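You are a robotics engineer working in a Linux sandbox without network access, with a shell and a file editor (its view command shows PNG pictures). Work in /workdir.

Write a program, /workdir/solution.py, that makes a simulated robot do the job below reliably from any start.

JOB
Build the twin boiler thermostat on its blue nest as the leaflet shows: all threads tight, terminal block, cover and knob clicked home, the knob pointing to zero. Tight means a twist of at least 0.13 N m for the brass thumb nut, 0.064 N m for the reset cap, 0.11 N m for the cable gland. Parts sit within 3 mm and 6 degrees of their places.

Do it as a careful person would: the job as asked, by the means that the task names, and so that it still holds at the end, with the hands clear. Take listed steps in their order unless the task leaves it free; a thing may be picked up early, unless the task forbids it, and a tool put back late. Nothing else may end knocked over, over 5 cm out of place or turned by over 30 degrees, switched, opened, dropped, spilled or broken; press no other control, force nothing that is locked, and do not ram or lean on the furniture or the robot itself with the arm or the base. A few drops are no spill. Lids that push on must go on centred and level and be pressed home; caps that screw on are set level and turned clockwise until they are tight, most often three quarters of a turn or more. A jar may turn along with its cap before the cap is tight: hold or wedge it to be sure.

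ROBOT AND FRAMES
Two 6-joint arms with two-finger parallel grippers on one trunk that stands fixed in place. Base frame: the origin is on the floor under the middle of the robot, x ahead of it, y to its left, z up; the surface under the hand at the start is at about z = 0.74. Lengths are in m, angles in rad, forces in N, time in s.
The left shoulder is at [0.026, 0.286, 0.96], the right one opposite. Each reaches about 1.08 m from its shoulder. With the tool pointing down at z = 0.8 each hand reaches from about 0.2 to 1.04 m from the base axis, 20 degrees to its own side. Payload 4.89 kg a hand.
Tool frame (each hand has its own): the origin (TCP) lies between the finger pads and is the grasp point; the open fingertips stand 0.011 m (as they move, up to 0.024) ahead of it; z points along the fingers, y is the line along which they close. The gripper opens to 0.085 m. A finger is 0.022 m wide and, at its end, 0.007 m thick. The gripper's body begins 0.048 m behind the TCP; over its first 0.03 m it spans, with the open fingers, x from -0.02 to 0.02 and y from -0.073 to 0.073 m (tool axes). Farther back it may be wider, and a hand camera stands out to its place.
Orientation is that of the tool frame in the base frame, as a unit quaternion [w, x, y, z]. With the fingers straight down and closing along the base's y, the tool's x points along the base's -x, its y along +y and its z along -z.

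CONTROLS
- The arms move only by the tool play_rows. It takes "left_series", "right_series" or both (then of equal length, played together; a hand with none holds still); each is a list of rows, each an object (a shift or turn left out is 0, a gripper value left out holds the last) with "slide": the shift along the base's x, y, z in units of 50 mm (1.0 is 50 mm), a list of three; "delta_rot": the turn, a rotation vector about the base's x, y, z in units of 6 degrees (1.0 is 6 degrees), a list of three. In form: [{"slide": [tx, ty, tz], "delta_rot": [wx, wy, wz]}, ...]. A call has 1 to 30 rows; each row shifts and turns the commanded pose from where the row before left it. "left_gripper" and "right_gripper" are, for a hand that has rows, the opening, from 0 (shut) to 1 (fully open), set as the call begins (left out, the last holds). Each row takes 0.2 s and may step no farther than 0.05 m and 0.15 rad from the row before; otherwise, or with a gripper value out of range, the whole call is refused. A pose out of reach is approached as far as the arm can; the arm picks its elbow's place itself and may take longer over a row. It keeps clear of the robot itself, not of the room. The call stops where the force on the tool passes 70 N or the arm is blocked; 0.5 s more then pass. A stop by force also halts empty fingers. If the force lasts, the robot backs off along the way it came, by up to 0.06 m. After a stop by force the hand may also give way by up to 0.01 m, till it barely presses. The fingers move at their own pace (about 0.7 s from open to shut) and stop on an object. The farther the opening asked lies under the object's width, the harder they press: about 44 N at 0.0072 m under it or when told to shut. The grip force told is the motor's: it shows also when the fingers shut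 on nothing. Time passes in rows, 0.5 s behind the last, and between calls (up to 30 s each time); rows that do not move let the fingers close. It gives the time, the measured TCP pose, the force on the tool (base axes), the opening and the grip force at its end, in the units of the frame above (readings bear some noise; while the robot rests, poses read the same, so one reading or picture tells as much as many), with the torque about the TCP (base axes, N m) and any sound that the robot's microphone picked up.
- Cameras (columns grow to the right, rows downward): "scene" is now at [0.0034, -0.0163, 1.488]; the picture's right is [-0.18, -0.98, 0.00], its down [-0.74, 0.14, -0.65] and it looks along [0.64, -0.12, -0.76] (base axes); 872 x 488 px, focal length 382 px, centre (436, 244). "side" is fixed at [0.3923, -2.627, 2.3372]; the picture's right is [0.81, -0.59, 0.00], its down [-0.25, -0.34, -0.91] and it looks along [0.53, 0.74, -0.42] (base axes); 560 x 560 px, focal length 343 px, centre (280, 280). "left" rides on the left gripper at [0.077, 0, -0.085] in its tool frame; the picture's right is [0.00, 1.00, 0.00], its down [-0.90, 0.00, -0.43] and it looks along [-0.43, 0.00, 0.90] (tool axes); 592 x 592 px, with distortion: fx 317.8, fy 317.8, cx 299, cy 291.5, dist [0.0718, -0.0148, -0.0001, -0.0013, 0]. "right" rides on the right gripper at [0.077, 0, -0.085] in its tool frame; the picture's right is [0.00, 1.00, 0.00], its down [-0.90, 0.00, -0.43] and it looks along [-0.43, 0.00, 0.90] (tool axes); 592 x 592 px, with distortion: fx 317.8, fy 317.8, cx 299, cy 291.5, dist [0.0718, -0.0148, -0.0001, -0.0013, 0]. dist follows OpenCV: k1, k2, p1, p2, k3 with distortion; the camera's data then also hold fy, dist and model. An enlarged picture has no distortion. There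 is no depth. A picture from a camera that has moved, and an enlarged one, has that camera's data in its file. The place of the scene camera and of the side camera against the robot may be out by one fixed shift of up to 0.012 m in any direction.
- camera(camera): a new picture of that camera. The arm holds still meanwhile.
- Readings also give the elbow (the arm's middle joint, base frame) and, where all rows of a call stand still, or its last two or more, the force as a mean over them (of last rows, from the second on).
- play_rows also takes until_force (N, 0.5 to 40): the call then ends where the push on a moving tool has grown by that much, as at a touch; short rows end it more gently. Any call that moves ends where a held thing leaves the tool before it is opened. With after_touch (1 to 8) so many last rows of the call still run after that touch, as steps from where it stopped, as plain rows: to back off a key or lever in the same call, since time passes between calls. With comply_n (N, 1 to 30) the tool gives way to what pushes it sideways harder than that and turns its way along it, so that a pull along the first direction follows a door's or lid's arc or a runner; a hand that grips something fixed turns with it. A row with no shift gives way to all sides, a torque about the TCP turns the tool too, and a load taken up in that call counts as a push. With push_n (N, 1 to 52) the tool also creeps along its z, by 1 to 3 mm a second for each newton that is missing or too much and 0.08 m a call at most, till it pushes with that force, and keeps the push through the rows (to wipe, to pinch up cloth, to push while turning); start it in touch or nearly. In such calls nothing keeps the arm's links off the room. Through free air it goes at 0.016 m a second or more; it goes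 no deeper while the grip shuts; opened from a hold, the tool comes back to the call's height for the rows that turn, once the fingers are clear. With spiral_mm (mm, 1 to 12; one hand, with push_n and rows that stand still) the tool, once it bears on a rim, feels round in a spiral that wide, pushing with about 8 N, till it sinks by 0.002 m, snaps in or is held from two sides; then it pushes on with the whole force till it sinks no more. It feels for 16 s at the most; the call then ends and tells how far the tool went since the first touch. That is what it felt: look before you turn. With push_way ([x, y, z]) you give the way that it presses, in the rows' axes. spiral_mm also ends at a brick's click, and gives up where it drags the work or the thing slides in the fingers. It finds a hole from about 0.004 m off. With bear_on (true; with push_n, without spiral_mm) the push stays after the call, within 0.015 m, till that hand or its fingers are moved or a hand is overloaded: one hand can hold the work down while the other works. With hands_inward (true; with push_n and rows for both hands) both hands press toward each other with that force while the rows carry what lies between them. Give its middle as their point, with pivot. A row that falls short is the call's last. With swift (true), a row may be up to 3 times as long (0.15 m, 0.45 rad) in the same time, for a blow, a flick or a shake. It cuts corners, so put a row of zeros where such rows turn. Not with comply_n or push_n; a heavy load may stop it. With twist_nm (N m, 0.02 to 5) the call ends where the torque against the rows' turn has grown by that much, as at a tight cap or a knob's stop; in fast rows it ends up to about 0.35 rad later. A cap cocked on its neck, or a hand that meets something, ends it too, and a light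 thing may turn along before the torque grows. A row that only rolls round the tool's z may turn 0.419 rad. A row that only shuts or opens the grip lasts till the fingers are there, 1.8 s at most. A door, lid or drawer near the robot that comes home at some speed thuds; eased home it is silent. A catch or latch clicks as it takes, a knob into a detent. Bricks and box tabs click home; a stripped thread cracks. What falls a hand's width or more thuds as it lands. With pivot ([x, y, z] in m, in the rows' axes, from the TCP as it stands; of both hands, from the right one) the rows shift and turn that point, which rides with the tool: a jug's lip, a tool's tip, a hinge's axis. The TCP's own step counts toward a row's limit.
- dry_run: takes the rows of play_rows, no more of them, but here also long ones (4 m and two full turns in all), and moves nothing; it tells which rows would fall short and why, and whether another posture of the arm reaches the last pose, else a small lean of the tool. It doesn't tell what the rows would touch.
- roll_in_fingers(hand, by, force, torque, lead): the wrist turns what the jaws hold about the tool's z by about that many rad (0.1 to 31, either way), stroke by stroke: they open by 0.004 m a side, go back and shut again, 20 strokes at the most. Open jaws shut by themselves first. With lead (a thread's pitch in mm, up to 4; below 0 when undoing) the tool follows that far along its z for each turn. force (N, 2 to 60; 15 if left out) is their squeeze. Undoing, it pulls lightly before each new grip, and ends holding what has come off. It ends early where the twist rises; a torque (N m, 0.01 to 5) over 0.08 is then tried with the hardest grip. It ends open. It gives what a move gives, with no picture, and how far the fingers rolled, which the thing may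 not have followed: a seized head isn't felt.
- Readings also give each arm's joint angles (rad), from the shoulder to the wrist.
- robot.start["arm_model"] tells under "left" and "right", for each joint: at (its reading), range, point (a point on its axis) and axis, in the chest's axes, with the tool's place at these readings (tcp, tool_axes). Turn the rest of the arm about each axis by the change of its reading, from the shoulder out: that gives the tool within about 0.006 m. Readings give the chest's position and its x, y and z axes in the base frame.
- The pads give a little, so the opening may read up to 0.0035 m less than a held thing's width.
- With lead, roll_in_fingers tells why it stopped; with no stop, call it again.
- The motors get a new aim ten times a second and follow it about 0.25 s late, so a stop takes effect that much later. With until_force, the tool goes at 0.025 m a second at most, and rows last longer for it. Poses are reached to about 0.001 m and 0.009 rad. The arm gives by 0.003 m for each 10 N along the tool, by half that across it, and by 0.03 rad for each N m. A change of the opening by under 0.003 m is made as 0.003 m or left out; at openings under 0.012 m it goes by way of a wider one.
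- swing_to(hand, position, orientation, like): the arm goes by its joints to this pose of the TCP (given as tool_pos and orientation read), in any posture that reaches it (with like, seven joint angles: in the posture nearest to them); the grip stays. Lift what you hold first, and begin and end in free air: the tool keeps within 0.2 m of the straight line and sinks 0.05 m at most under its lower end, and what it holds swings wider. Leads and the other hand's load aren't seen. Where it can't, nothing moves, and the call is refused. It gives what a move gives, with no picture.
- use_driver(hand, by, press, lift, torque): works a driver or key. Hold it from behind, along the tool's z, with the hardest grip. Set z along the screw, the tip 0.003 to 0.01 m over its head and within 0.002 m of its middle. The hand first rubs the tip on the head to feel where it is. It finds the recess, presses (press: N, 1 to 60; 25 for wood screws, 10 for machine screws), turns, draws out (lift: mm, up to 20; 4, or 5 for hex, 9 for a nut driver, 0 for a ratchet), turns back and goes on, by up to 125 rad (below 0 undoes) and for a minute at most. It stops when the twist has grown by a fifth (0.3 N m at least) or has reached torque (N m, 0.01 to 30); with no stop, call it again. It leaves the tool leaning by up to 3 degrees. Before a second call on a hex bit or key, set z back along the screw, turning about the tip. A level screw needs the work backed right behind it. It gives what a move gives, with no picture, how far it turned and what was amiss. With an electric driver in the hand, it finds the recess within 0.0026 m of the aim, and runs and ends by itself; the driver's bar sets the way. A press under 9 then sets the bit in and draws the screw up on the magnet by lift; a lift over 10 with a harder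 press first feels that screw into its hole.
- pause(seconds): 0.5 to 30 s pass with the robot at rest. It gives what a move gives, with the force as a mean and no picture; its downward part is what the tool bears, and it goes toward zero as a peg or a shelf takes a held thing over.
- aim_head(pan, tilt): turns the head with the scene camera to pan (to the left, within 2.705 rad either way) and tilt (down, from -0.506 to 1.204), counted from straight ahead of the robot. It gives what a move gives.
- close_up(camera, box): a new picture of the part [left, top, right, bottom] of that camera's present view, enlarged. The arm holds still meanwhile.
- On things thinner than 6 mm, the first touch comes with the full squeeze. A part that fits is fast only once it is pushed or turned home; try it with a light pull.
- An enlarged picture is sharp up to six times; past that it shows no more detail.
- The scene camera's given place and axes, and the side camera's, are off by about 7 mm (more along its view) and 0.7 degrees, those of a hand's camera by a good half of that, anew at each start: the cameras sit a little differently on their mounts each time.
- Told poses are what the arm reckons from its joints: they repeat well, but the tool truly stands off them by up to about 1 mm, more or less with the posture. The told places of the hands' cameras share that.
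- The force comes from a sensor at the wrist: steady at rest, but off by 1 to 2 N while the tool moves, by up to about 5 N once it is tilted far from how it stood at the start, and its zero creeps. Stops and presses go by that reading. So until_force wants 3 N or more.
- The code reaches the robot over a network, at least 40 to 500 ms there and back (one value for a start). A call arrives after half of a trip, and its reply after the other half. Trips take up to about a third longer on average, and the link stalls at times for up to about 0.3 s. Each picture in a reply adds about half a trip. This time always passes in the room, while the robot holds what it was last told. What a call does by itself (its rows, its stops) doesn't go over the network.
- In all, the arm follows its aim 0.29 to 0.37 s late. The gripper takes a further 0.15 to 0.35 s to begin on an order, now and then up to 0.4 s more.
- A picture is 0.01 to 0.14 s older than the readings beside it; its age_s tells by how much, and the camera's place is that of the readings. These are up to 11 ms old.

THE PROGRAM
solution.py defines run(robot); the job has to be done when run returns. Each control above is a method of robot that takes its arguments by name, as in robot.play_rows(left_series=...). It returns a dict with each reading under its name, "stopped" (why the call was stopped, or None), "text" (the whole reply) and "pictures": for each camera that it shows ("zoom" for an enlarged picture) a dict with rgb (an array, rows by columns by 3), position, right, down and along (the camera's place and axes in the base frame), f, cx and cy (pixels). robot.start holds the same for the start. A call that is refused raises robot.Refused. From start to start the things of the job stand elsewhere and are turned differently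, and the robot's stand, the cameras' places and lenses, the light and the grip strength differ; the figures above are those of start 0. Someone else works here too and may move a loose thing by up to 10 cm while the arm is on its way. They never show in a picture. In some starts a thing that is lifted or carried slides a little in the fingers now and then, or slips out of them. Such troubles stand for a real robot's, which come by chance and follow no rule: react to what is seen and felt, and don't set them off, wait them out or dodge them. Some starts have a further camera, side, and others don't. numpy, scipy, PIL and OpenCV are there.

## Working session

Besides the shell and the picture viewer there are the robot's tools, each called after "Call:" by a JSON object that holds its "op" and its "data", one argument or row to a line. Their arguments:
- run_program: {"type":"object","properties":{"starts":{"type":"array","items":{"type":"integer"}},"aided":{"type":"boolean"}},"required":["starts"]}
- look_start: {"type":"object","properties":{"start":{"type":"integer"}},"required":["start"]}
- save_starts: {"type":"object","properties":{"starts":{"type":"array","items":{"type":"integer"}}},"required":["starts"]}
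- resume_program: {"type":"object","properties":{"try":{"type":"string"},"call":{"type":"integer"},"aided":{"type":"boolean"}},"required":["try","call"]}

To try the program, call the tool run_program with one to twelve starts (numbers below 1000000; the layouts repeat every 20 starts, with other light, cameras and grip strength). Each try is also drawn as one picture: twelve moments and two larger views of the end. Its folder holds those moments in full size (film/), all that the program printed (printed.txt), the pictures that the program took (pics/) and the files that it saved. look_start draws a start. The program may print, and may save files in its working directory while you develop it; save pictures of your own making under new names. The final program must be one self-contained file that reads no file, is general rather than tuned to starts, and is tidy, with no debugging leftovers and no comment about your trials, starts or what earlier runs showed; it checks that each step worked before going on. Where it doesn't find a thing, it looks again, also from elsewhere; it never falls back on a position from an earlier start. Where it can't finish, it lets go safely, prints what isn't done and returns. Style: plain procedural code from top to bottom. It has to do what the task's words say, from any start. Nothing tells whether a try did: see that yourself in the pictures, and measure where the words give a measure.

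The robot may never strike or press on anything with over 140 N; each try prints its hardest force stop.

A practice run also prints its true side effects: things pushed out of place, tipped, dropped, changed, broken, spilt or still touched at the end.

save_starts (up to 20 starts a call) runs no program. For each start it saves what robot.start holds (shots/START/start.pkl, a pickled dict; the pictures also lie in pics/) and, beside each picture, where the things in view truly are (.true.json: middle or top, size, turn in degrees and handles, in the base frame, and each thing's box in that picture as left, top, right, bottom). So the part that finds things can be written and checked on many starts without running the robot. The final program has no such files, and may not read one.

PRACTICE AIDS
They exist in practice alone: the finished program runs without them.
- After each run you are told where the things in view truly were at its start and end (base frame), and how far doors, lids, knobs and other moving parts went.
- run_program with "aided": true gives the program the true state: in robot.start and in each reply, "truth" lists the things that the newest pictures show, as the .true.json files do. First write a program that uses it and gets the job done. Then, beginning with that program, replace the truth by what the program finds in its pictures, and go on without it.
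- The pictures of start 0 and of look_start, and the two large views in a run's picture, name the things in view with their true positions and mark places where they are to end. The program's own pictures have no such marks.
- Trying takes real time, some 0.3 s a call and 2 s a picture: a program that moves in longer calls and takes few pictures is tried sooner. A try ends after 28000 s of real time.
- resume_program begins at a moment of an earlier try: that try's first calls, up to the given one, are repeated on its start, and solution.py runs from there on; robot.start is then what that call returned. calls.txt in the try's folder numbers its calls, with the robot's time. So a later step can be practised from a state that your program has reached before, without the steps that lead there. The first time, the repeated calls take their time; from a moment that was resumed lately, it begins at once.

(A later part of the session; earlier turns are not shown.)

View /workdir/view/s.jpg

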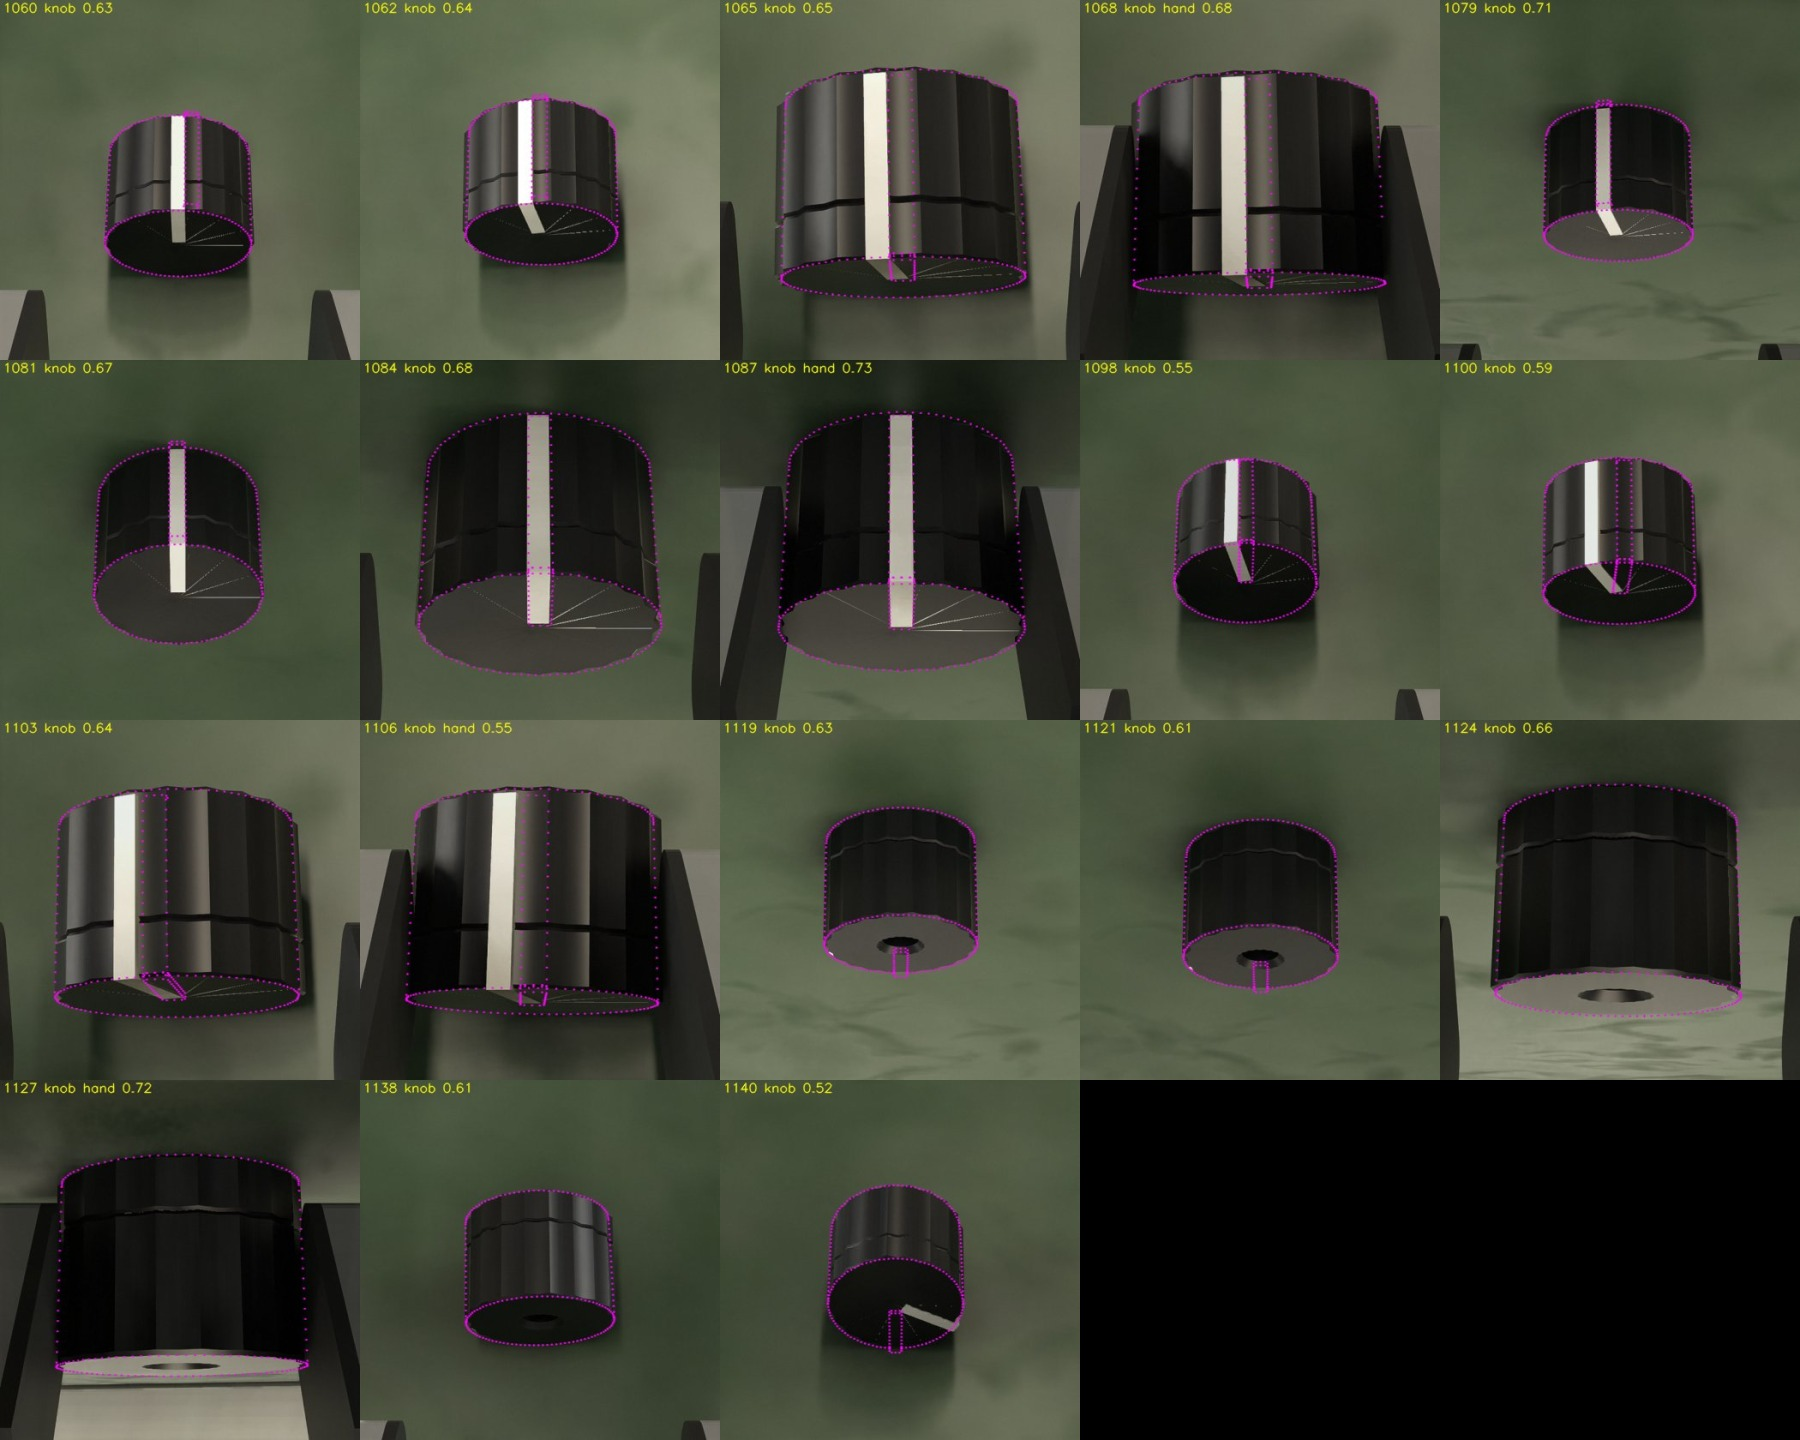

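```bash
cd /workdir && wc -l src/*.py && cat src/60_plan.py
```

```text
   225 src/10_geometry.py
    86 src/20_models.py
   105 src/25_kinds.py
   165 src/30_edges.py
   336 src/40_arm.py
   376 src/50_find.py
    89 src/55_bench.py
   389 src/60_plan.py
   234 src/65_look.py
   391 src/70_handle.py
    78 src/80_job.py
  2474 total


# ---------------------------------------------------------------- choosing grasps and places to put things down

FIELD_LOW, FIELD_STEP, FIELD_SIZE = np.array([-76.0, 0.0, -170.0]), np.array([1.0, 0.5, 1.0]), np.array([194, 184, 208])
ROOMY = 10.0


def padded_boxes(gap, closed):
    """The gripper's boxes, with a safety margin around all but the fingers."""
    boxes = gripper_boxes(gap, closed)
    boxes[2:] += [-2, 2, -2, 2, -2, 2]
    return boxes


@lru_cache(maxsize=3)
def gripper_field(gap, closed):
    """Distances, in tenths of a millimetre, from all that the gripper sweeps as it comes in along its z and closes."""
    grid = [low + step * np.arange(size) for low, step, size in zip(FIELD_LOW, FIELD_STEP, FIELD_SIZE)]
    field = np.full(FIELD_SIZE, 10 * ROOMY, np.int8)
    for x0, x1, y0, y1, _, z1 in padded_boxes(gap, closed):
        x, y, z = (np.clip(10 * np.maximum(low - values, values - high), -50, 10 * ROOMY).astype(np.int8)
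                   for values, low, high in zip(grid, (x0, y0, -1000), (x1, y1, z1)))
        np.minimum(field, np.maximum(np.maximum(x[:, None, None], y[:, None]), z), out=field)
    return field


def room_for_gripper(tools, gap, closed, points):
    """For each tool pose, how far (mm) the gripper stays from these points on its way in."""
    field, room = gripper_field(gap, closed), np.full(len(tools), ROOMY)
    if not len(points):
        return room
    scale, points = (1 / (MM * FIELD_STEP)), np.column_stack([points, np.ones(len(points))]).T.astype(np.float32)
    for first in range(0, len(tools), 20):
        local = (np.linalg.inv(tools[first:first + 20])[:, :3] * scale[:, None]).astype(np.float32) @ points
        np.abs(local[:, 1], out=local[:, 1])
        x, y, z = (np.clip(local[:, i] + np.float32(0.5 - FIELD_LOW[i] / FIELD_STEP[i]), 0, FIELD_SIZE[i] - 1).astype(np.int32)
                   for i in range(3))
        room[first:first + 20] = field.take((x * FIELD_SIZE[1] + y) * FIELD_SIZE[2] + z).min(axis=1) / 10
    return room


def room_over_table(tools, gap, closed):
    """For each tool pose, how far (mm) the gripper stays above the bench."""
    boxes, up = padded_boxes(gap, closed), tools[:, 2, None, :3]
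    lowest = np.minimum(up[..., 0] * boxes[:, 0], up[..., 0] * boxes[:, 1]) - np.abs(up[..., 1]) * boxes[:, 3] + up[..., 2] * boxes[:, 5]
    return (tools[:, 2, 3] - cell.table) / MM + lowest.min(axis=1)


def points_near(things, place, reach):
    """Surface points of these things within reach of a place, thinned out with the distance."""
    points = np.concatenate([np.zeros((0, 3))] + [apply(pose, model.cloud) for model, pose in things])
    distance = np.linalg.norm(points - place, axis=1)
    points, size = points[distance < reach], np.where(distance < 0.06, 1.5 * MM, 5 * MM)[distance < reach]
    points, size = points[np.argsort(-points[:, 2])], size[np.argsort(-points[:, 2])]
    cells = (points / size[:, None] + 2000).astype(np.int64) @ [1, 2 ** 14, 2 ** 28]
    return points[np.unique(cells, return_index=True)[1]]


def pinch_grasps(kind, spot):
    """Tool poses that take a part by one of its pinches, in the part's frame: (pose, cost, lean away from the part's z)."""
    found = []
    for tilt, roll, aim in product(np.radians([-7, 7, *range(-180, 180, 15)]), (0,) if kind.round else (0, np.pi), spot.aims):
        rot = turn([0, tilt, 0]) @ DOWN @ turn([0, 0, roll])
        middle = np.array([aim, 0, spot.patch[:, 2].mean()])
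        local = (spot.patch - middle) @ rot
        square = abs(np.sin(2 * tilt)) < 0.01
        depths = (3.5, 4.5, 5.5, 6.5, 8, 10, 13, 17, 22, 28) if square else (3.7, 4.5, 6.5, 9, 13, 18, 26)
        for side in (0,) if square or spot.width > 50 else (0, -6, 6):
            under = local[np.abs(local[:, 0] - side) < 10.1]
            for depth in (12, 20) if spot.width > 50 else depths:
                tip = under[:, 2].min() + depth
                pressed = under[under[:, 2] < tip - 0.4]
                if tip < under[:, 2].max() + 8:
                    pose = spot.place @ frame(rot, (middle + rot @ [side, 0, tip - fingertip(spot.width)]) * MM)
                    lever = np.linalg.norm(apply(spot.place, (middle + rot @ pressed.mean(axis=0)) * MM)[:2]) / MM
                    hold = 8 / min(depth, 20) + 5 / np.clip(np.linalg.norm(np.ptp(pressed, axis=0)), 1, 20)
                    lean = np.pi if spot.makeshift else angle(pose[:3, 2], -UP)
                    found.append((pose, hold + lever / 25 + abs(side) / 15 + 4 * spot.makeshift, lean))
    return found


def grasps_of(kind):
    """All grasps of a kind of part in which the gripper touches it with the pads alone."""
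    if kind.grasps is None:
        rows = []
        for spot in kind.pinches:
            grasps = pinch_grasps(kind, spot)
            room = room_for_gripper(np.array([g[0] for g in grasps]), spot.width + 6, spot.width + 3, kind.model.cloud)
            rows += [(*grasp, spot.width) for grasp, free in zip(grasps, room) if free >= 0.9]
        kind.grasps = SimpleNamespace(**dict(zip(('poses', 'costs', 'leans', 'widths'), map(np.array, zip(*rows)))))
    return kind.grasps


def levelled(kind, pose):
    """The same pose, with a round part rolled so that its y lies level, or along the nest's if it stands upright."""
    if not kind.round:
        return pose
    axis = pose[:3, 2]
    y = unit(np.cross(UP, axis)) if abs(axis[2]) < 0.99 else unit(np.cross(axis, cell.nest[:3, 0]))
    return frame(np.column_stack([np.cross(y, axis), y, axis]), pose[:3, 3])


def stop_at(pose, base=None, seat=False, drop=0.0, fall=np.eye(4), slack=0.0, play=6.0):
    """A place for a part. base: the fixture that it is to go into or onto there. drop, fall: how far it may sink, and how it
    tips over, when let go. slack: for the place where it lies now, how deep it may seem to reach into its neighbours.
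    play: by how much (mm) the fingers open wider than the part there."""
    return SimpleNamespace(pose=pose, base=base, seat=seat, drop=drop, fall=fall, slack=slack, play=play, costs=None)


def base_things(name):
    """A fixture and the parts that are built onto it."""
    built = [(part.kind.model, part.pose) for part in cell.parts if part.seated and name == 'nest']
    return [cell.fixtures[name], *built] if name else []


def on_nest(part, height=0.0):
    """Whether a loose part lies on the nest or close up to it, reaching higher than height."""
    points = apply(inverse(cell.nest) @ part.pose, part.kind.model.cloud)
    return np.any((np.abs(points[:, 0]) < 0.112) & (np.abs(points[:, 1]) < 0.046) & (points[:, 2] > height))


def base_of(part):
    """The name of the fixture that a loose part sits in or on, or None."""
    for name, place in part.kind.holders:
        if apart(part.kind, part.pose, cell.fixtures[name][1] @ place) < 8 * MM:
            return name
    return 'nest' if on_nest(part, ON_NEST[2, 3]) else None


def tools_at(kind, grasps, stop):
    """The tool's poses at a stop, for each grasp and each turn of the part."""
    return (levelled(kind, stop.pose) @ kind.turns)[None] @ grasps.poses[:, None]


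def rate_stop(kind, grasps, stop, things, maps):
    """Note at a stop, for each hand, grasp and turn of the part, what it costs to be there."""
    poses = tools_at(kind, grasps, stop)
    stop.costs = np.full((2, *poses.shape[:2]), np.inf, np.float32)
    points = points_near(things, apply(stop.pose, kind.model.middle), 0.19 + kind.model.radius)
    most_lean = np.pi if not stop.seat else 0.01 if kind.name in THREADS or kind.name in CLICKS else 0.27
    lift = frame(np.zeros((3, 3)), max(0.09, (kind.model.high[2] + 0.05) * bool(stop.base)) * UP) - frame(np.zeros((3, 3)))
    for width in np.unique(grasps.widths):
        wanted = (grasps.widths == width) & (grasps.leans <= most_lean)
        i, j = np.nonzero(wanted[:, None] & (poses[..., 2, 2] < -0.45))
        room = room_over_table(poses[i, j], width + stop.play, width + 3)
        i, j, room = i[room > 1], j[room > 1], room[room > 1]
        tools, costs = poses[i, j], []
        for hand in SIDE:
            joints, able, balls = posture(hand, tools)
            able &= posture(hand, tools + lift)[1] & posture(hand, tools @ at(z=-85))[1]
            able &= np.all(balls[..., 2] > maps[1][grid_index(balls)] + ARM_RADIUS + 0.01, axis=1)
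            strain = 0.06 * joints[:, 5] ** 2 + 0.3 / np.maximum(joints[:, 2], 0.1) + 2 * np.maximum(joints[:, 2] - 2.3, 0)
            costs.append(np.where(able, strain + 3 * (1 + tools[:, 2, 2]) + 0.1 * (hand != cell.working), np.inf))
        sight = tools[:, None, :3] @ np.linspace([0.008, 0, 0.005, 1], [0.055, 0, -0.065, 1], 8)[:, :, None]
        blind = np.any(sight[..., 2, 0] < maps[0][grid_index(sight[..., 0])], axis=1) & (stop.slack > 0)
        tried = np.isfinite(costs).any(axis=0)
        room[tried] = np.minimum(room[tried], room_for_gripper(tools[tried], width + stop.play, width + 3, points))
        stop.costs[:, i, j] = np.array(costs) + 3 * blind + np.where(room >= stop.play / 5 - 0.2, 1.5 / np.clip(room, 0.3, 7), np.inf)
    stop.costs += 8 * stop.seat * grasps.leans[:, None] + (0.5 + 4 * angle(stop.fall[:3, 2], UP) + stop.drop / MM) * (not stop.base)


def part_passes(model, pose, way, things, margin, length=0.12):
    """Whether a part can go from this pose along way without coming nearer to these things than margin.
    A margin below zero counts from how deep it seems to reach into them already."""
    points = points_near(things, apply(pose, model.middle) + length / 2 * way, model.radius + length / 2 + 0.01)
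    moved = np.concatenate([points - way * k for k in np.arange(0.003, length, 0.006)])
    if margin < 0:
        margin = min(margin, clearance(model, apply(inverse(pose), points), MM).min(initial=0) + margin / 2)
    return clearance(model, apply(inverse(pose), moved), max(margin, 0) + MM).min(initial=1) > margin


def way_out(kind, stop, tool_pose, width, others):
    """A direction in which the gripper can take the part away from a stop (or, turned about, bring it there), or None."""
    back, points = -tool_pose[:3, 2], points_near(others, tool_pose[:3, 3], 0.25)
    flat = unit(back * [1, 1, 0])
    around = [thing for thing in others if not any(thing[1] is pose for _, pose in base_things(stop.base))]
    for way in [UP] + ([back, unit(flat + 0.3 * UP)] if stop.slack and back[2] < 0.98 else []):
        swept = np.array([shifted(tool_pose, way * k) for k in np.arange(0.004, 0.12, 0.006)])
        if room_for_gripper(swept, width + stop.play, width + 3, points).min() > stop.play / 6 - 0.5 \
                and part_passes(kind.model, stop.pose, way, around, -stop.slack if stop.slack else 1.5 * MM):
            return way
    return None


def free_spots(things, count=7):
    """Places on the bench that lie far from everything, in the order of their room."""
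    x, y = np.meshgrid(np.arange(-0.46, 0.461, 0.01), np.arange(-0.13, 0.221, 0.01))
    places = apply(cell.nest, np.column_stack([x.ravel(), y.ravel(), 0 * x.ravel()]))
    heights = skylines(things, 0)[0]
    room = cv2.distanceTransform(np.uint8(heights < cell.table + MM), cv2.DIST_L2, 5)[grid_index(places)] * GRID
    room, spots = np.minimum(room, y.ravel() - BENCH_FRONT) - 0.05 * np.abs(x.ravel()), []
    for _ in range(count):
        spots.append(places[room.argmax()])
        room[np.linalg.norm(places - spots[-1], axis=1) < 0.13] = -1
    return spots


def on_bench(model, rot, spot):
    """The pose of a model that is turned by rot and touches the bench with its middle over spot."""
    return frame(rot, spot - (rot @ model.middle) * [1, 1, 0] - (model.corners @ rot[2]).min() * UP)


def bench_stops(kind, things, spots, side, up=None, drop=0.0):
    """Stops at these spots at which a part lies with this side up, or from which it tips onto that side if up is given."""
    stops, up = [], side if up is None else up
    for spot in spots:
        points = points_near(things, spot, kind.model.radius + 0.03)
        for yaw in [0] if kind.round and abs(up[2]) == 1 else np.arange(0, 2 * np.pi, np.pi / 4):
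            rot = cell.nest[:3, :3] @ turn(UP * yaw) @ aligning(side, UP)
            rest, pose = on_bench(kind.model, rot, spot), on_bench(kind.model, rot @ aligning(up, side), spot)
            pivot = kind.model.corners[(kind.model.corners @ up).argmin()]
            pose = shifted(pose, (apply(rest, pivot) - apply(pose, pivot)) * [1, 1, 0])
            if not len(points) or clearance(kind.model, apply(inverse(rest), points), 0.012).min() > 0.01:
                stops.append(stop_at(shifted(pose, drop * UP), drop=drop, fall=rest @ inverse(pose)))
    return stops


def holder_stops(kind, things):
    """Stops at the kind's empty holders."""
    stops = [stop_at(shifted(cell.fixtures[name][1] @ place, 2.5 * MM * UP), name, drop=2.5 * MM) for name, place in kind.holders]
    return [stop for stop in stops if overlap(kind.model, stop.pose, [t for t in things if t is not cell.fixtures[stop.base]]) < 0.5 * MM]


def upward(kind, direction):
    """A direction in a part's frame, turned about a round part's z to lie toward its x."""
    return np.array([np.hypot(*direction[:2]), 0, direction[2]]) if kind.round else direction


def nearest_side(kind, pose):
    """Of the directions that can point up when a part lies on the bench, the one that is nearest to up in this pose."""
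    return upward(kind, kind.sides[(kind.sides @ pose[2, :3]).argmax()])


def sides_for(kind, pose):
    """The sides that a part can be put down on: its stands, and the side that it lies nearest to."""
    nearest = nearest_side(kind, pose)
    return [*kind.stands, *[nearest] * int((kind.stands @ nearest).max() < 0.97)]


def resting_stops(kind, pose, things, spots):
    """Stops at the kind's empty holders and at these spots of the bench."""
    return holder_stops(kind, things) + [stop for side in sides_for(kind, pose) for stop in bench_stops(kind, things, spots, side)]


def tipping_stops(kind, pose, things, spots, side):
    """Stops from which a part, leaning toward how it lies now, tips onto this side when let go."""
    axis = np.cross(side, upward(kind, pose[2, :3]) + np.array([1e-3, 0, 0]))
    ups = np.array([turn(unit(axis) * tilt) @ side for tilt in np.arange(0, np.pi / 2, 0.02)])
    heights = ((kind.model.skin.mean(axis=0) - kind.model.corners) @ ups.T).max(axis=0)
    brink = np.argmax(np.append(np.diff(heights[3:]), -1) < 0) + 3
    return [stop for share, drop in ((0, 0), (0.4, 0), (0.75, 0), (0.75, 3 * MM))
            for stop in bench_stops(kind, things, spots[:3], side, ups[int(share * brink)], drop)]


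def cheapest_chain(kind, stops, goals):
    """The cheapest chain of moves from the first stop to one of the goals: [(from, to, hand, grasp)], and its cost."""
    best = np.array([stop.costs.min(axis=2) for stop in stops], np.float32).reshape(len(stops), -1)
    costs = np.tile(grasps_of(kind).costs, 2).astype(np.float32) + 4
    totals, chains, open_ones = np.where(np.arange(len(stops)) == 0, 0, np.inf), {0: []}, np.ones(len(stops), bool)
    while np.isfinite(totals[open_ones]).any():
        here = np.where(open_ones, totals, np.inf).argmin()
        if any(stops[here] is goal for goal in goals):
            return chains[here], totals[here]
        open_ones[here] = False
        moves = best + (best[here] + costs)
        for there in np.flatnonzero(totals[here] + moves.min(axis=1) < totals):
            totals[there] = totals[here] + moves[there].min()
            chains[there] = chains[here] + [(stops[here], stops[there], *divmod(moves[there].argmin(), len(costs) // 2))]
    return None, np.inf


def checked_move(kind, chain, things, maps):
    """The first move of a chain if every move's ways in and out are free; what is not free is struck off."""
    moves, grasps = [], grasps_of(kind)
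    for source, target, hand, grasp in chain:
        ends, width = [], grasps.widths[grasp]
        for stop in (source, target):
            tools = tools_at(kind, grasps, stop)
            pose = tools[grasp, stop.costs[hand, grasp].argmin()]
            way = way_out(kind, stop, pose, width, things)
            if way is None or clear_pose(list(SIDE)[hand], pose, -pose[:3, 2] if stop is source else UP, width + 6, 0.06, maps) is None:
                alike = (tools[..., :3, 2] @ pose[:3, 2] > 0.995) & (tools[..., :3, 0] @ pose[:3, 0] > 0.96)
                stop.costs[slice(None) if way is None else hand, alike] = np.inf
                return None
            ends.append((pose, way))
        (take, way), (leave, _) = ends
        moves.append(SimpleNamespace(hand=list(SIDE)[hand], width=width, gap=width + source.play, take=take, way=way,
                                     wanted=leave @ inverse(take) @ source.pose, target=target))
    return moves[0]


def plan_move(part, choices, things):
    """The next move that takes a part toward one of its goals, by way of other stops where need be; or None.
    choices gives lists of goals, the best first."""
    kind, grasps, maps, flight = part.kind, grasps_of(part.kind), skylines(things, 0.005), flight_maps()
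    source, between = stop_at(part.pose, base_of(part), slack=1.2 * MM * (1 + part.stuck), play=3.0 if part.stuck else 6.0), []
    rate_stop(kind, grasps, source, things, maps)
    for hand, pose in part.shunned:
        alike = np.abs(np.einsum('gtij,ij->gtj', tools_at(kind, grasps, source)[..., :3, :3], pose[:3, :3])).min(axis=2) > 0.93
        source.costs += 4 * alike * np.where(np.array(list(SIDE)) == hand, 1, 0.5)[:, None, None]
    for goals in choices if np.isfinite(source.costs).any() else ():
        for direct in (True, False) if goals else ():
            between = between or ([] if direct else resting_stops(kind, part.pose, things, free_spots(things)))
            stops = [source, *goals, *between]
            for stop in stops:
                if stop.costs is None:
                    rate_stop(kind, grasps, stop, things, maps)
            for _ in range(60):
                chain, cost = cheapest_chain(kind, stops, goals)
                if chain is None or direct and cost > 16:
                    break
                move = checked_move(kind, chain, things, flight)
                if move:
                    return move
    return None


def ways_to_seat(part, seat, things):
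    """Goals for a part: its seat; failing that, to be tipped onto a side that is nearer to upright or to lie free."""
    yield [stop_at(seat, 'nest', True)]
    for side in sorted(sides_for(part.kind, part.pose), key=lambda up: -up[2]):
        turned = angle(side, upward(part.kind, part.pose[2, :3]))
        if turned > 0.15 or on_nest(part):
            yield tipping_stops(part.kind, part.pose, things, free_spots(things), side)


def ways_aside(part, place, things):
    """Goals for a part that is in the way: a holder; failing that, the bench away from place."""
    spots = [spot for spot in free_spots(things) if np.linalg.norm((spot - place)[:2]) > 0.14]
    yield [stop for stop in holder_stops(part.kind, things) if np.linalg.norm((stop.pose[:3, 3] - place)[:2]) > 0.14]
    for side in sides_for(part.kind, part.pose):
        yield bench_stops(part.kind, things, spots, side)
        yield tipping_stops(part.kind, part.pose, things, spots, side)


def pushing_tools(part):
    """Poses of the shut fingers, at a few heights, in which they would stand inside a part."""
    own = apply(part.pose, part.kind.model.cloud[::3])
    tools = np.array([frame(turn(UP * heading) @ turn([0, tilt, 0]) @ turn([lean, 0, 0]) @ DOWN, own.mean(axis=0))
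                      for heading in np.arange(0, 2 * np.pi, np.pi / 8)
                      for tilt, lean in np.radians([(0, 0), (-20, 0), (20, 0), (-40, 0), (40, 0), (-55, 0), (55, 0), (0, 20), (0, -20)])])
    tools[:, :2, 3] -= fingertip(0) * MM * tools[:, :2, 2]
    tools[:, 2, 3] -= room_over_table(tools, 0, 0) * MM
    heights = np.maximum(np.quantile(own[:, 2], [0.15, 0.45, 0.75]) - cell.table, 2 * MM)
    tools = np.concatenate([tools + (frame(pos=height * UP) - np.eye(4)) for height in np.unique(heights)])
    return tools[room_for_gripper(tools, 0, 0, own) < -1.5], own


def plan_push(part, things):
    """A stroke of the shut fingers that pushes a part out of a place where it can't be gripped; or None."""
    (tools, own), model, maps, plans = pushing_tools(part), part.kind.model, skylines(things, 0.005), []
    points = points_near(things, own.mean(axis=0), 0.3)
    tall = cKDTree(np.concatenate([points[points[:, 2] > own[:, 2].mean()], [own[0] + UP]]))
    for heading in np.arange(0, 2 * np.pi, np.pi / 8):
        way = turn(UP * heading)[:, 0]
        starts, step = tools.copy(), frame(pos=0.002 * way) - np.eye(4)
        for _ in range(int(model.radius / 0.002) + 30):
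            starts[room_for_gripper(starts, 0, 0, own) < 1] -= step
        for count in range(0, 25, 3):
            starts = starts[room_for_gripper(starts + count * step, 0, 0, points) >= 0.5]
            shift = 0.002 * count * way
            if not len(starts) or count and not part_passes(model, part.pose, way, things, -1.2 * MM, 0.002 * count + MM):
                break
            for hand in SIDE if count > 3 else ():
                _, able, balls = posture(hand, starts)
                able &= posture(hand, starts + count * step)[1] & posture(hand, (starts + count * step) @ at(z=-100))[1]
                able &= np.all(balls[..., 2] > maps[1][grid_index(balls)] + ARM_RADIUS + 0.02, axis=1)
                gain = min(tall.query(own.mean(axis=0) + shift)[0], 0.08) / 0.02 + (shift @ part.pushed) / 0.05 ** 2 + count / 50
                plans += [(gain - start[2, 2] - 20 * start[2, 3], hand, start, shift) for start in starts[able]]
    flight = flight_maps()
    for _, hand, start, shift in sorted(plans, key=lambda plan: -plan[0])[:300]:
        entry = clear_pose(hand, start, -start[:3, 2], 0, 0.03, flight)
        if entry is not None:
            return SimpleNamespace(hand=hand, entry=entry, start=start, shift=shift)
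    return None


def plan_for_held(part, things):
    """A move that puts the held part down, as it now sits between the fingers, in a holder or on the bench; or None."""
    grasps = SimpleNamespace(poses=inverse(part.in_hand)[None], widths=np.array([part.width]), leans=np.zeros(1))
    stops = resting_stops(part.kind, tool(part.hand) @ part.in_hand, things, free_spots(things))
    maps, hand = skylines(things, 0.005), list(SIDE).index(part.hand)
    for stop in stops:
        rate_stop(part.kind, grasps, stop, things, maps)
    stop = min(stops, key=lambda other: other.costs[hand].min(), default=None)
    if stop is None or np.isinf(stop.costs[hand].min()):
        return None
    return SimpleNamespace(wanted=tools_at(part.kind, grasps, stop)[0, stop.costs[hand, 0].argmin()] @ part.in_hand, target=stop)
```

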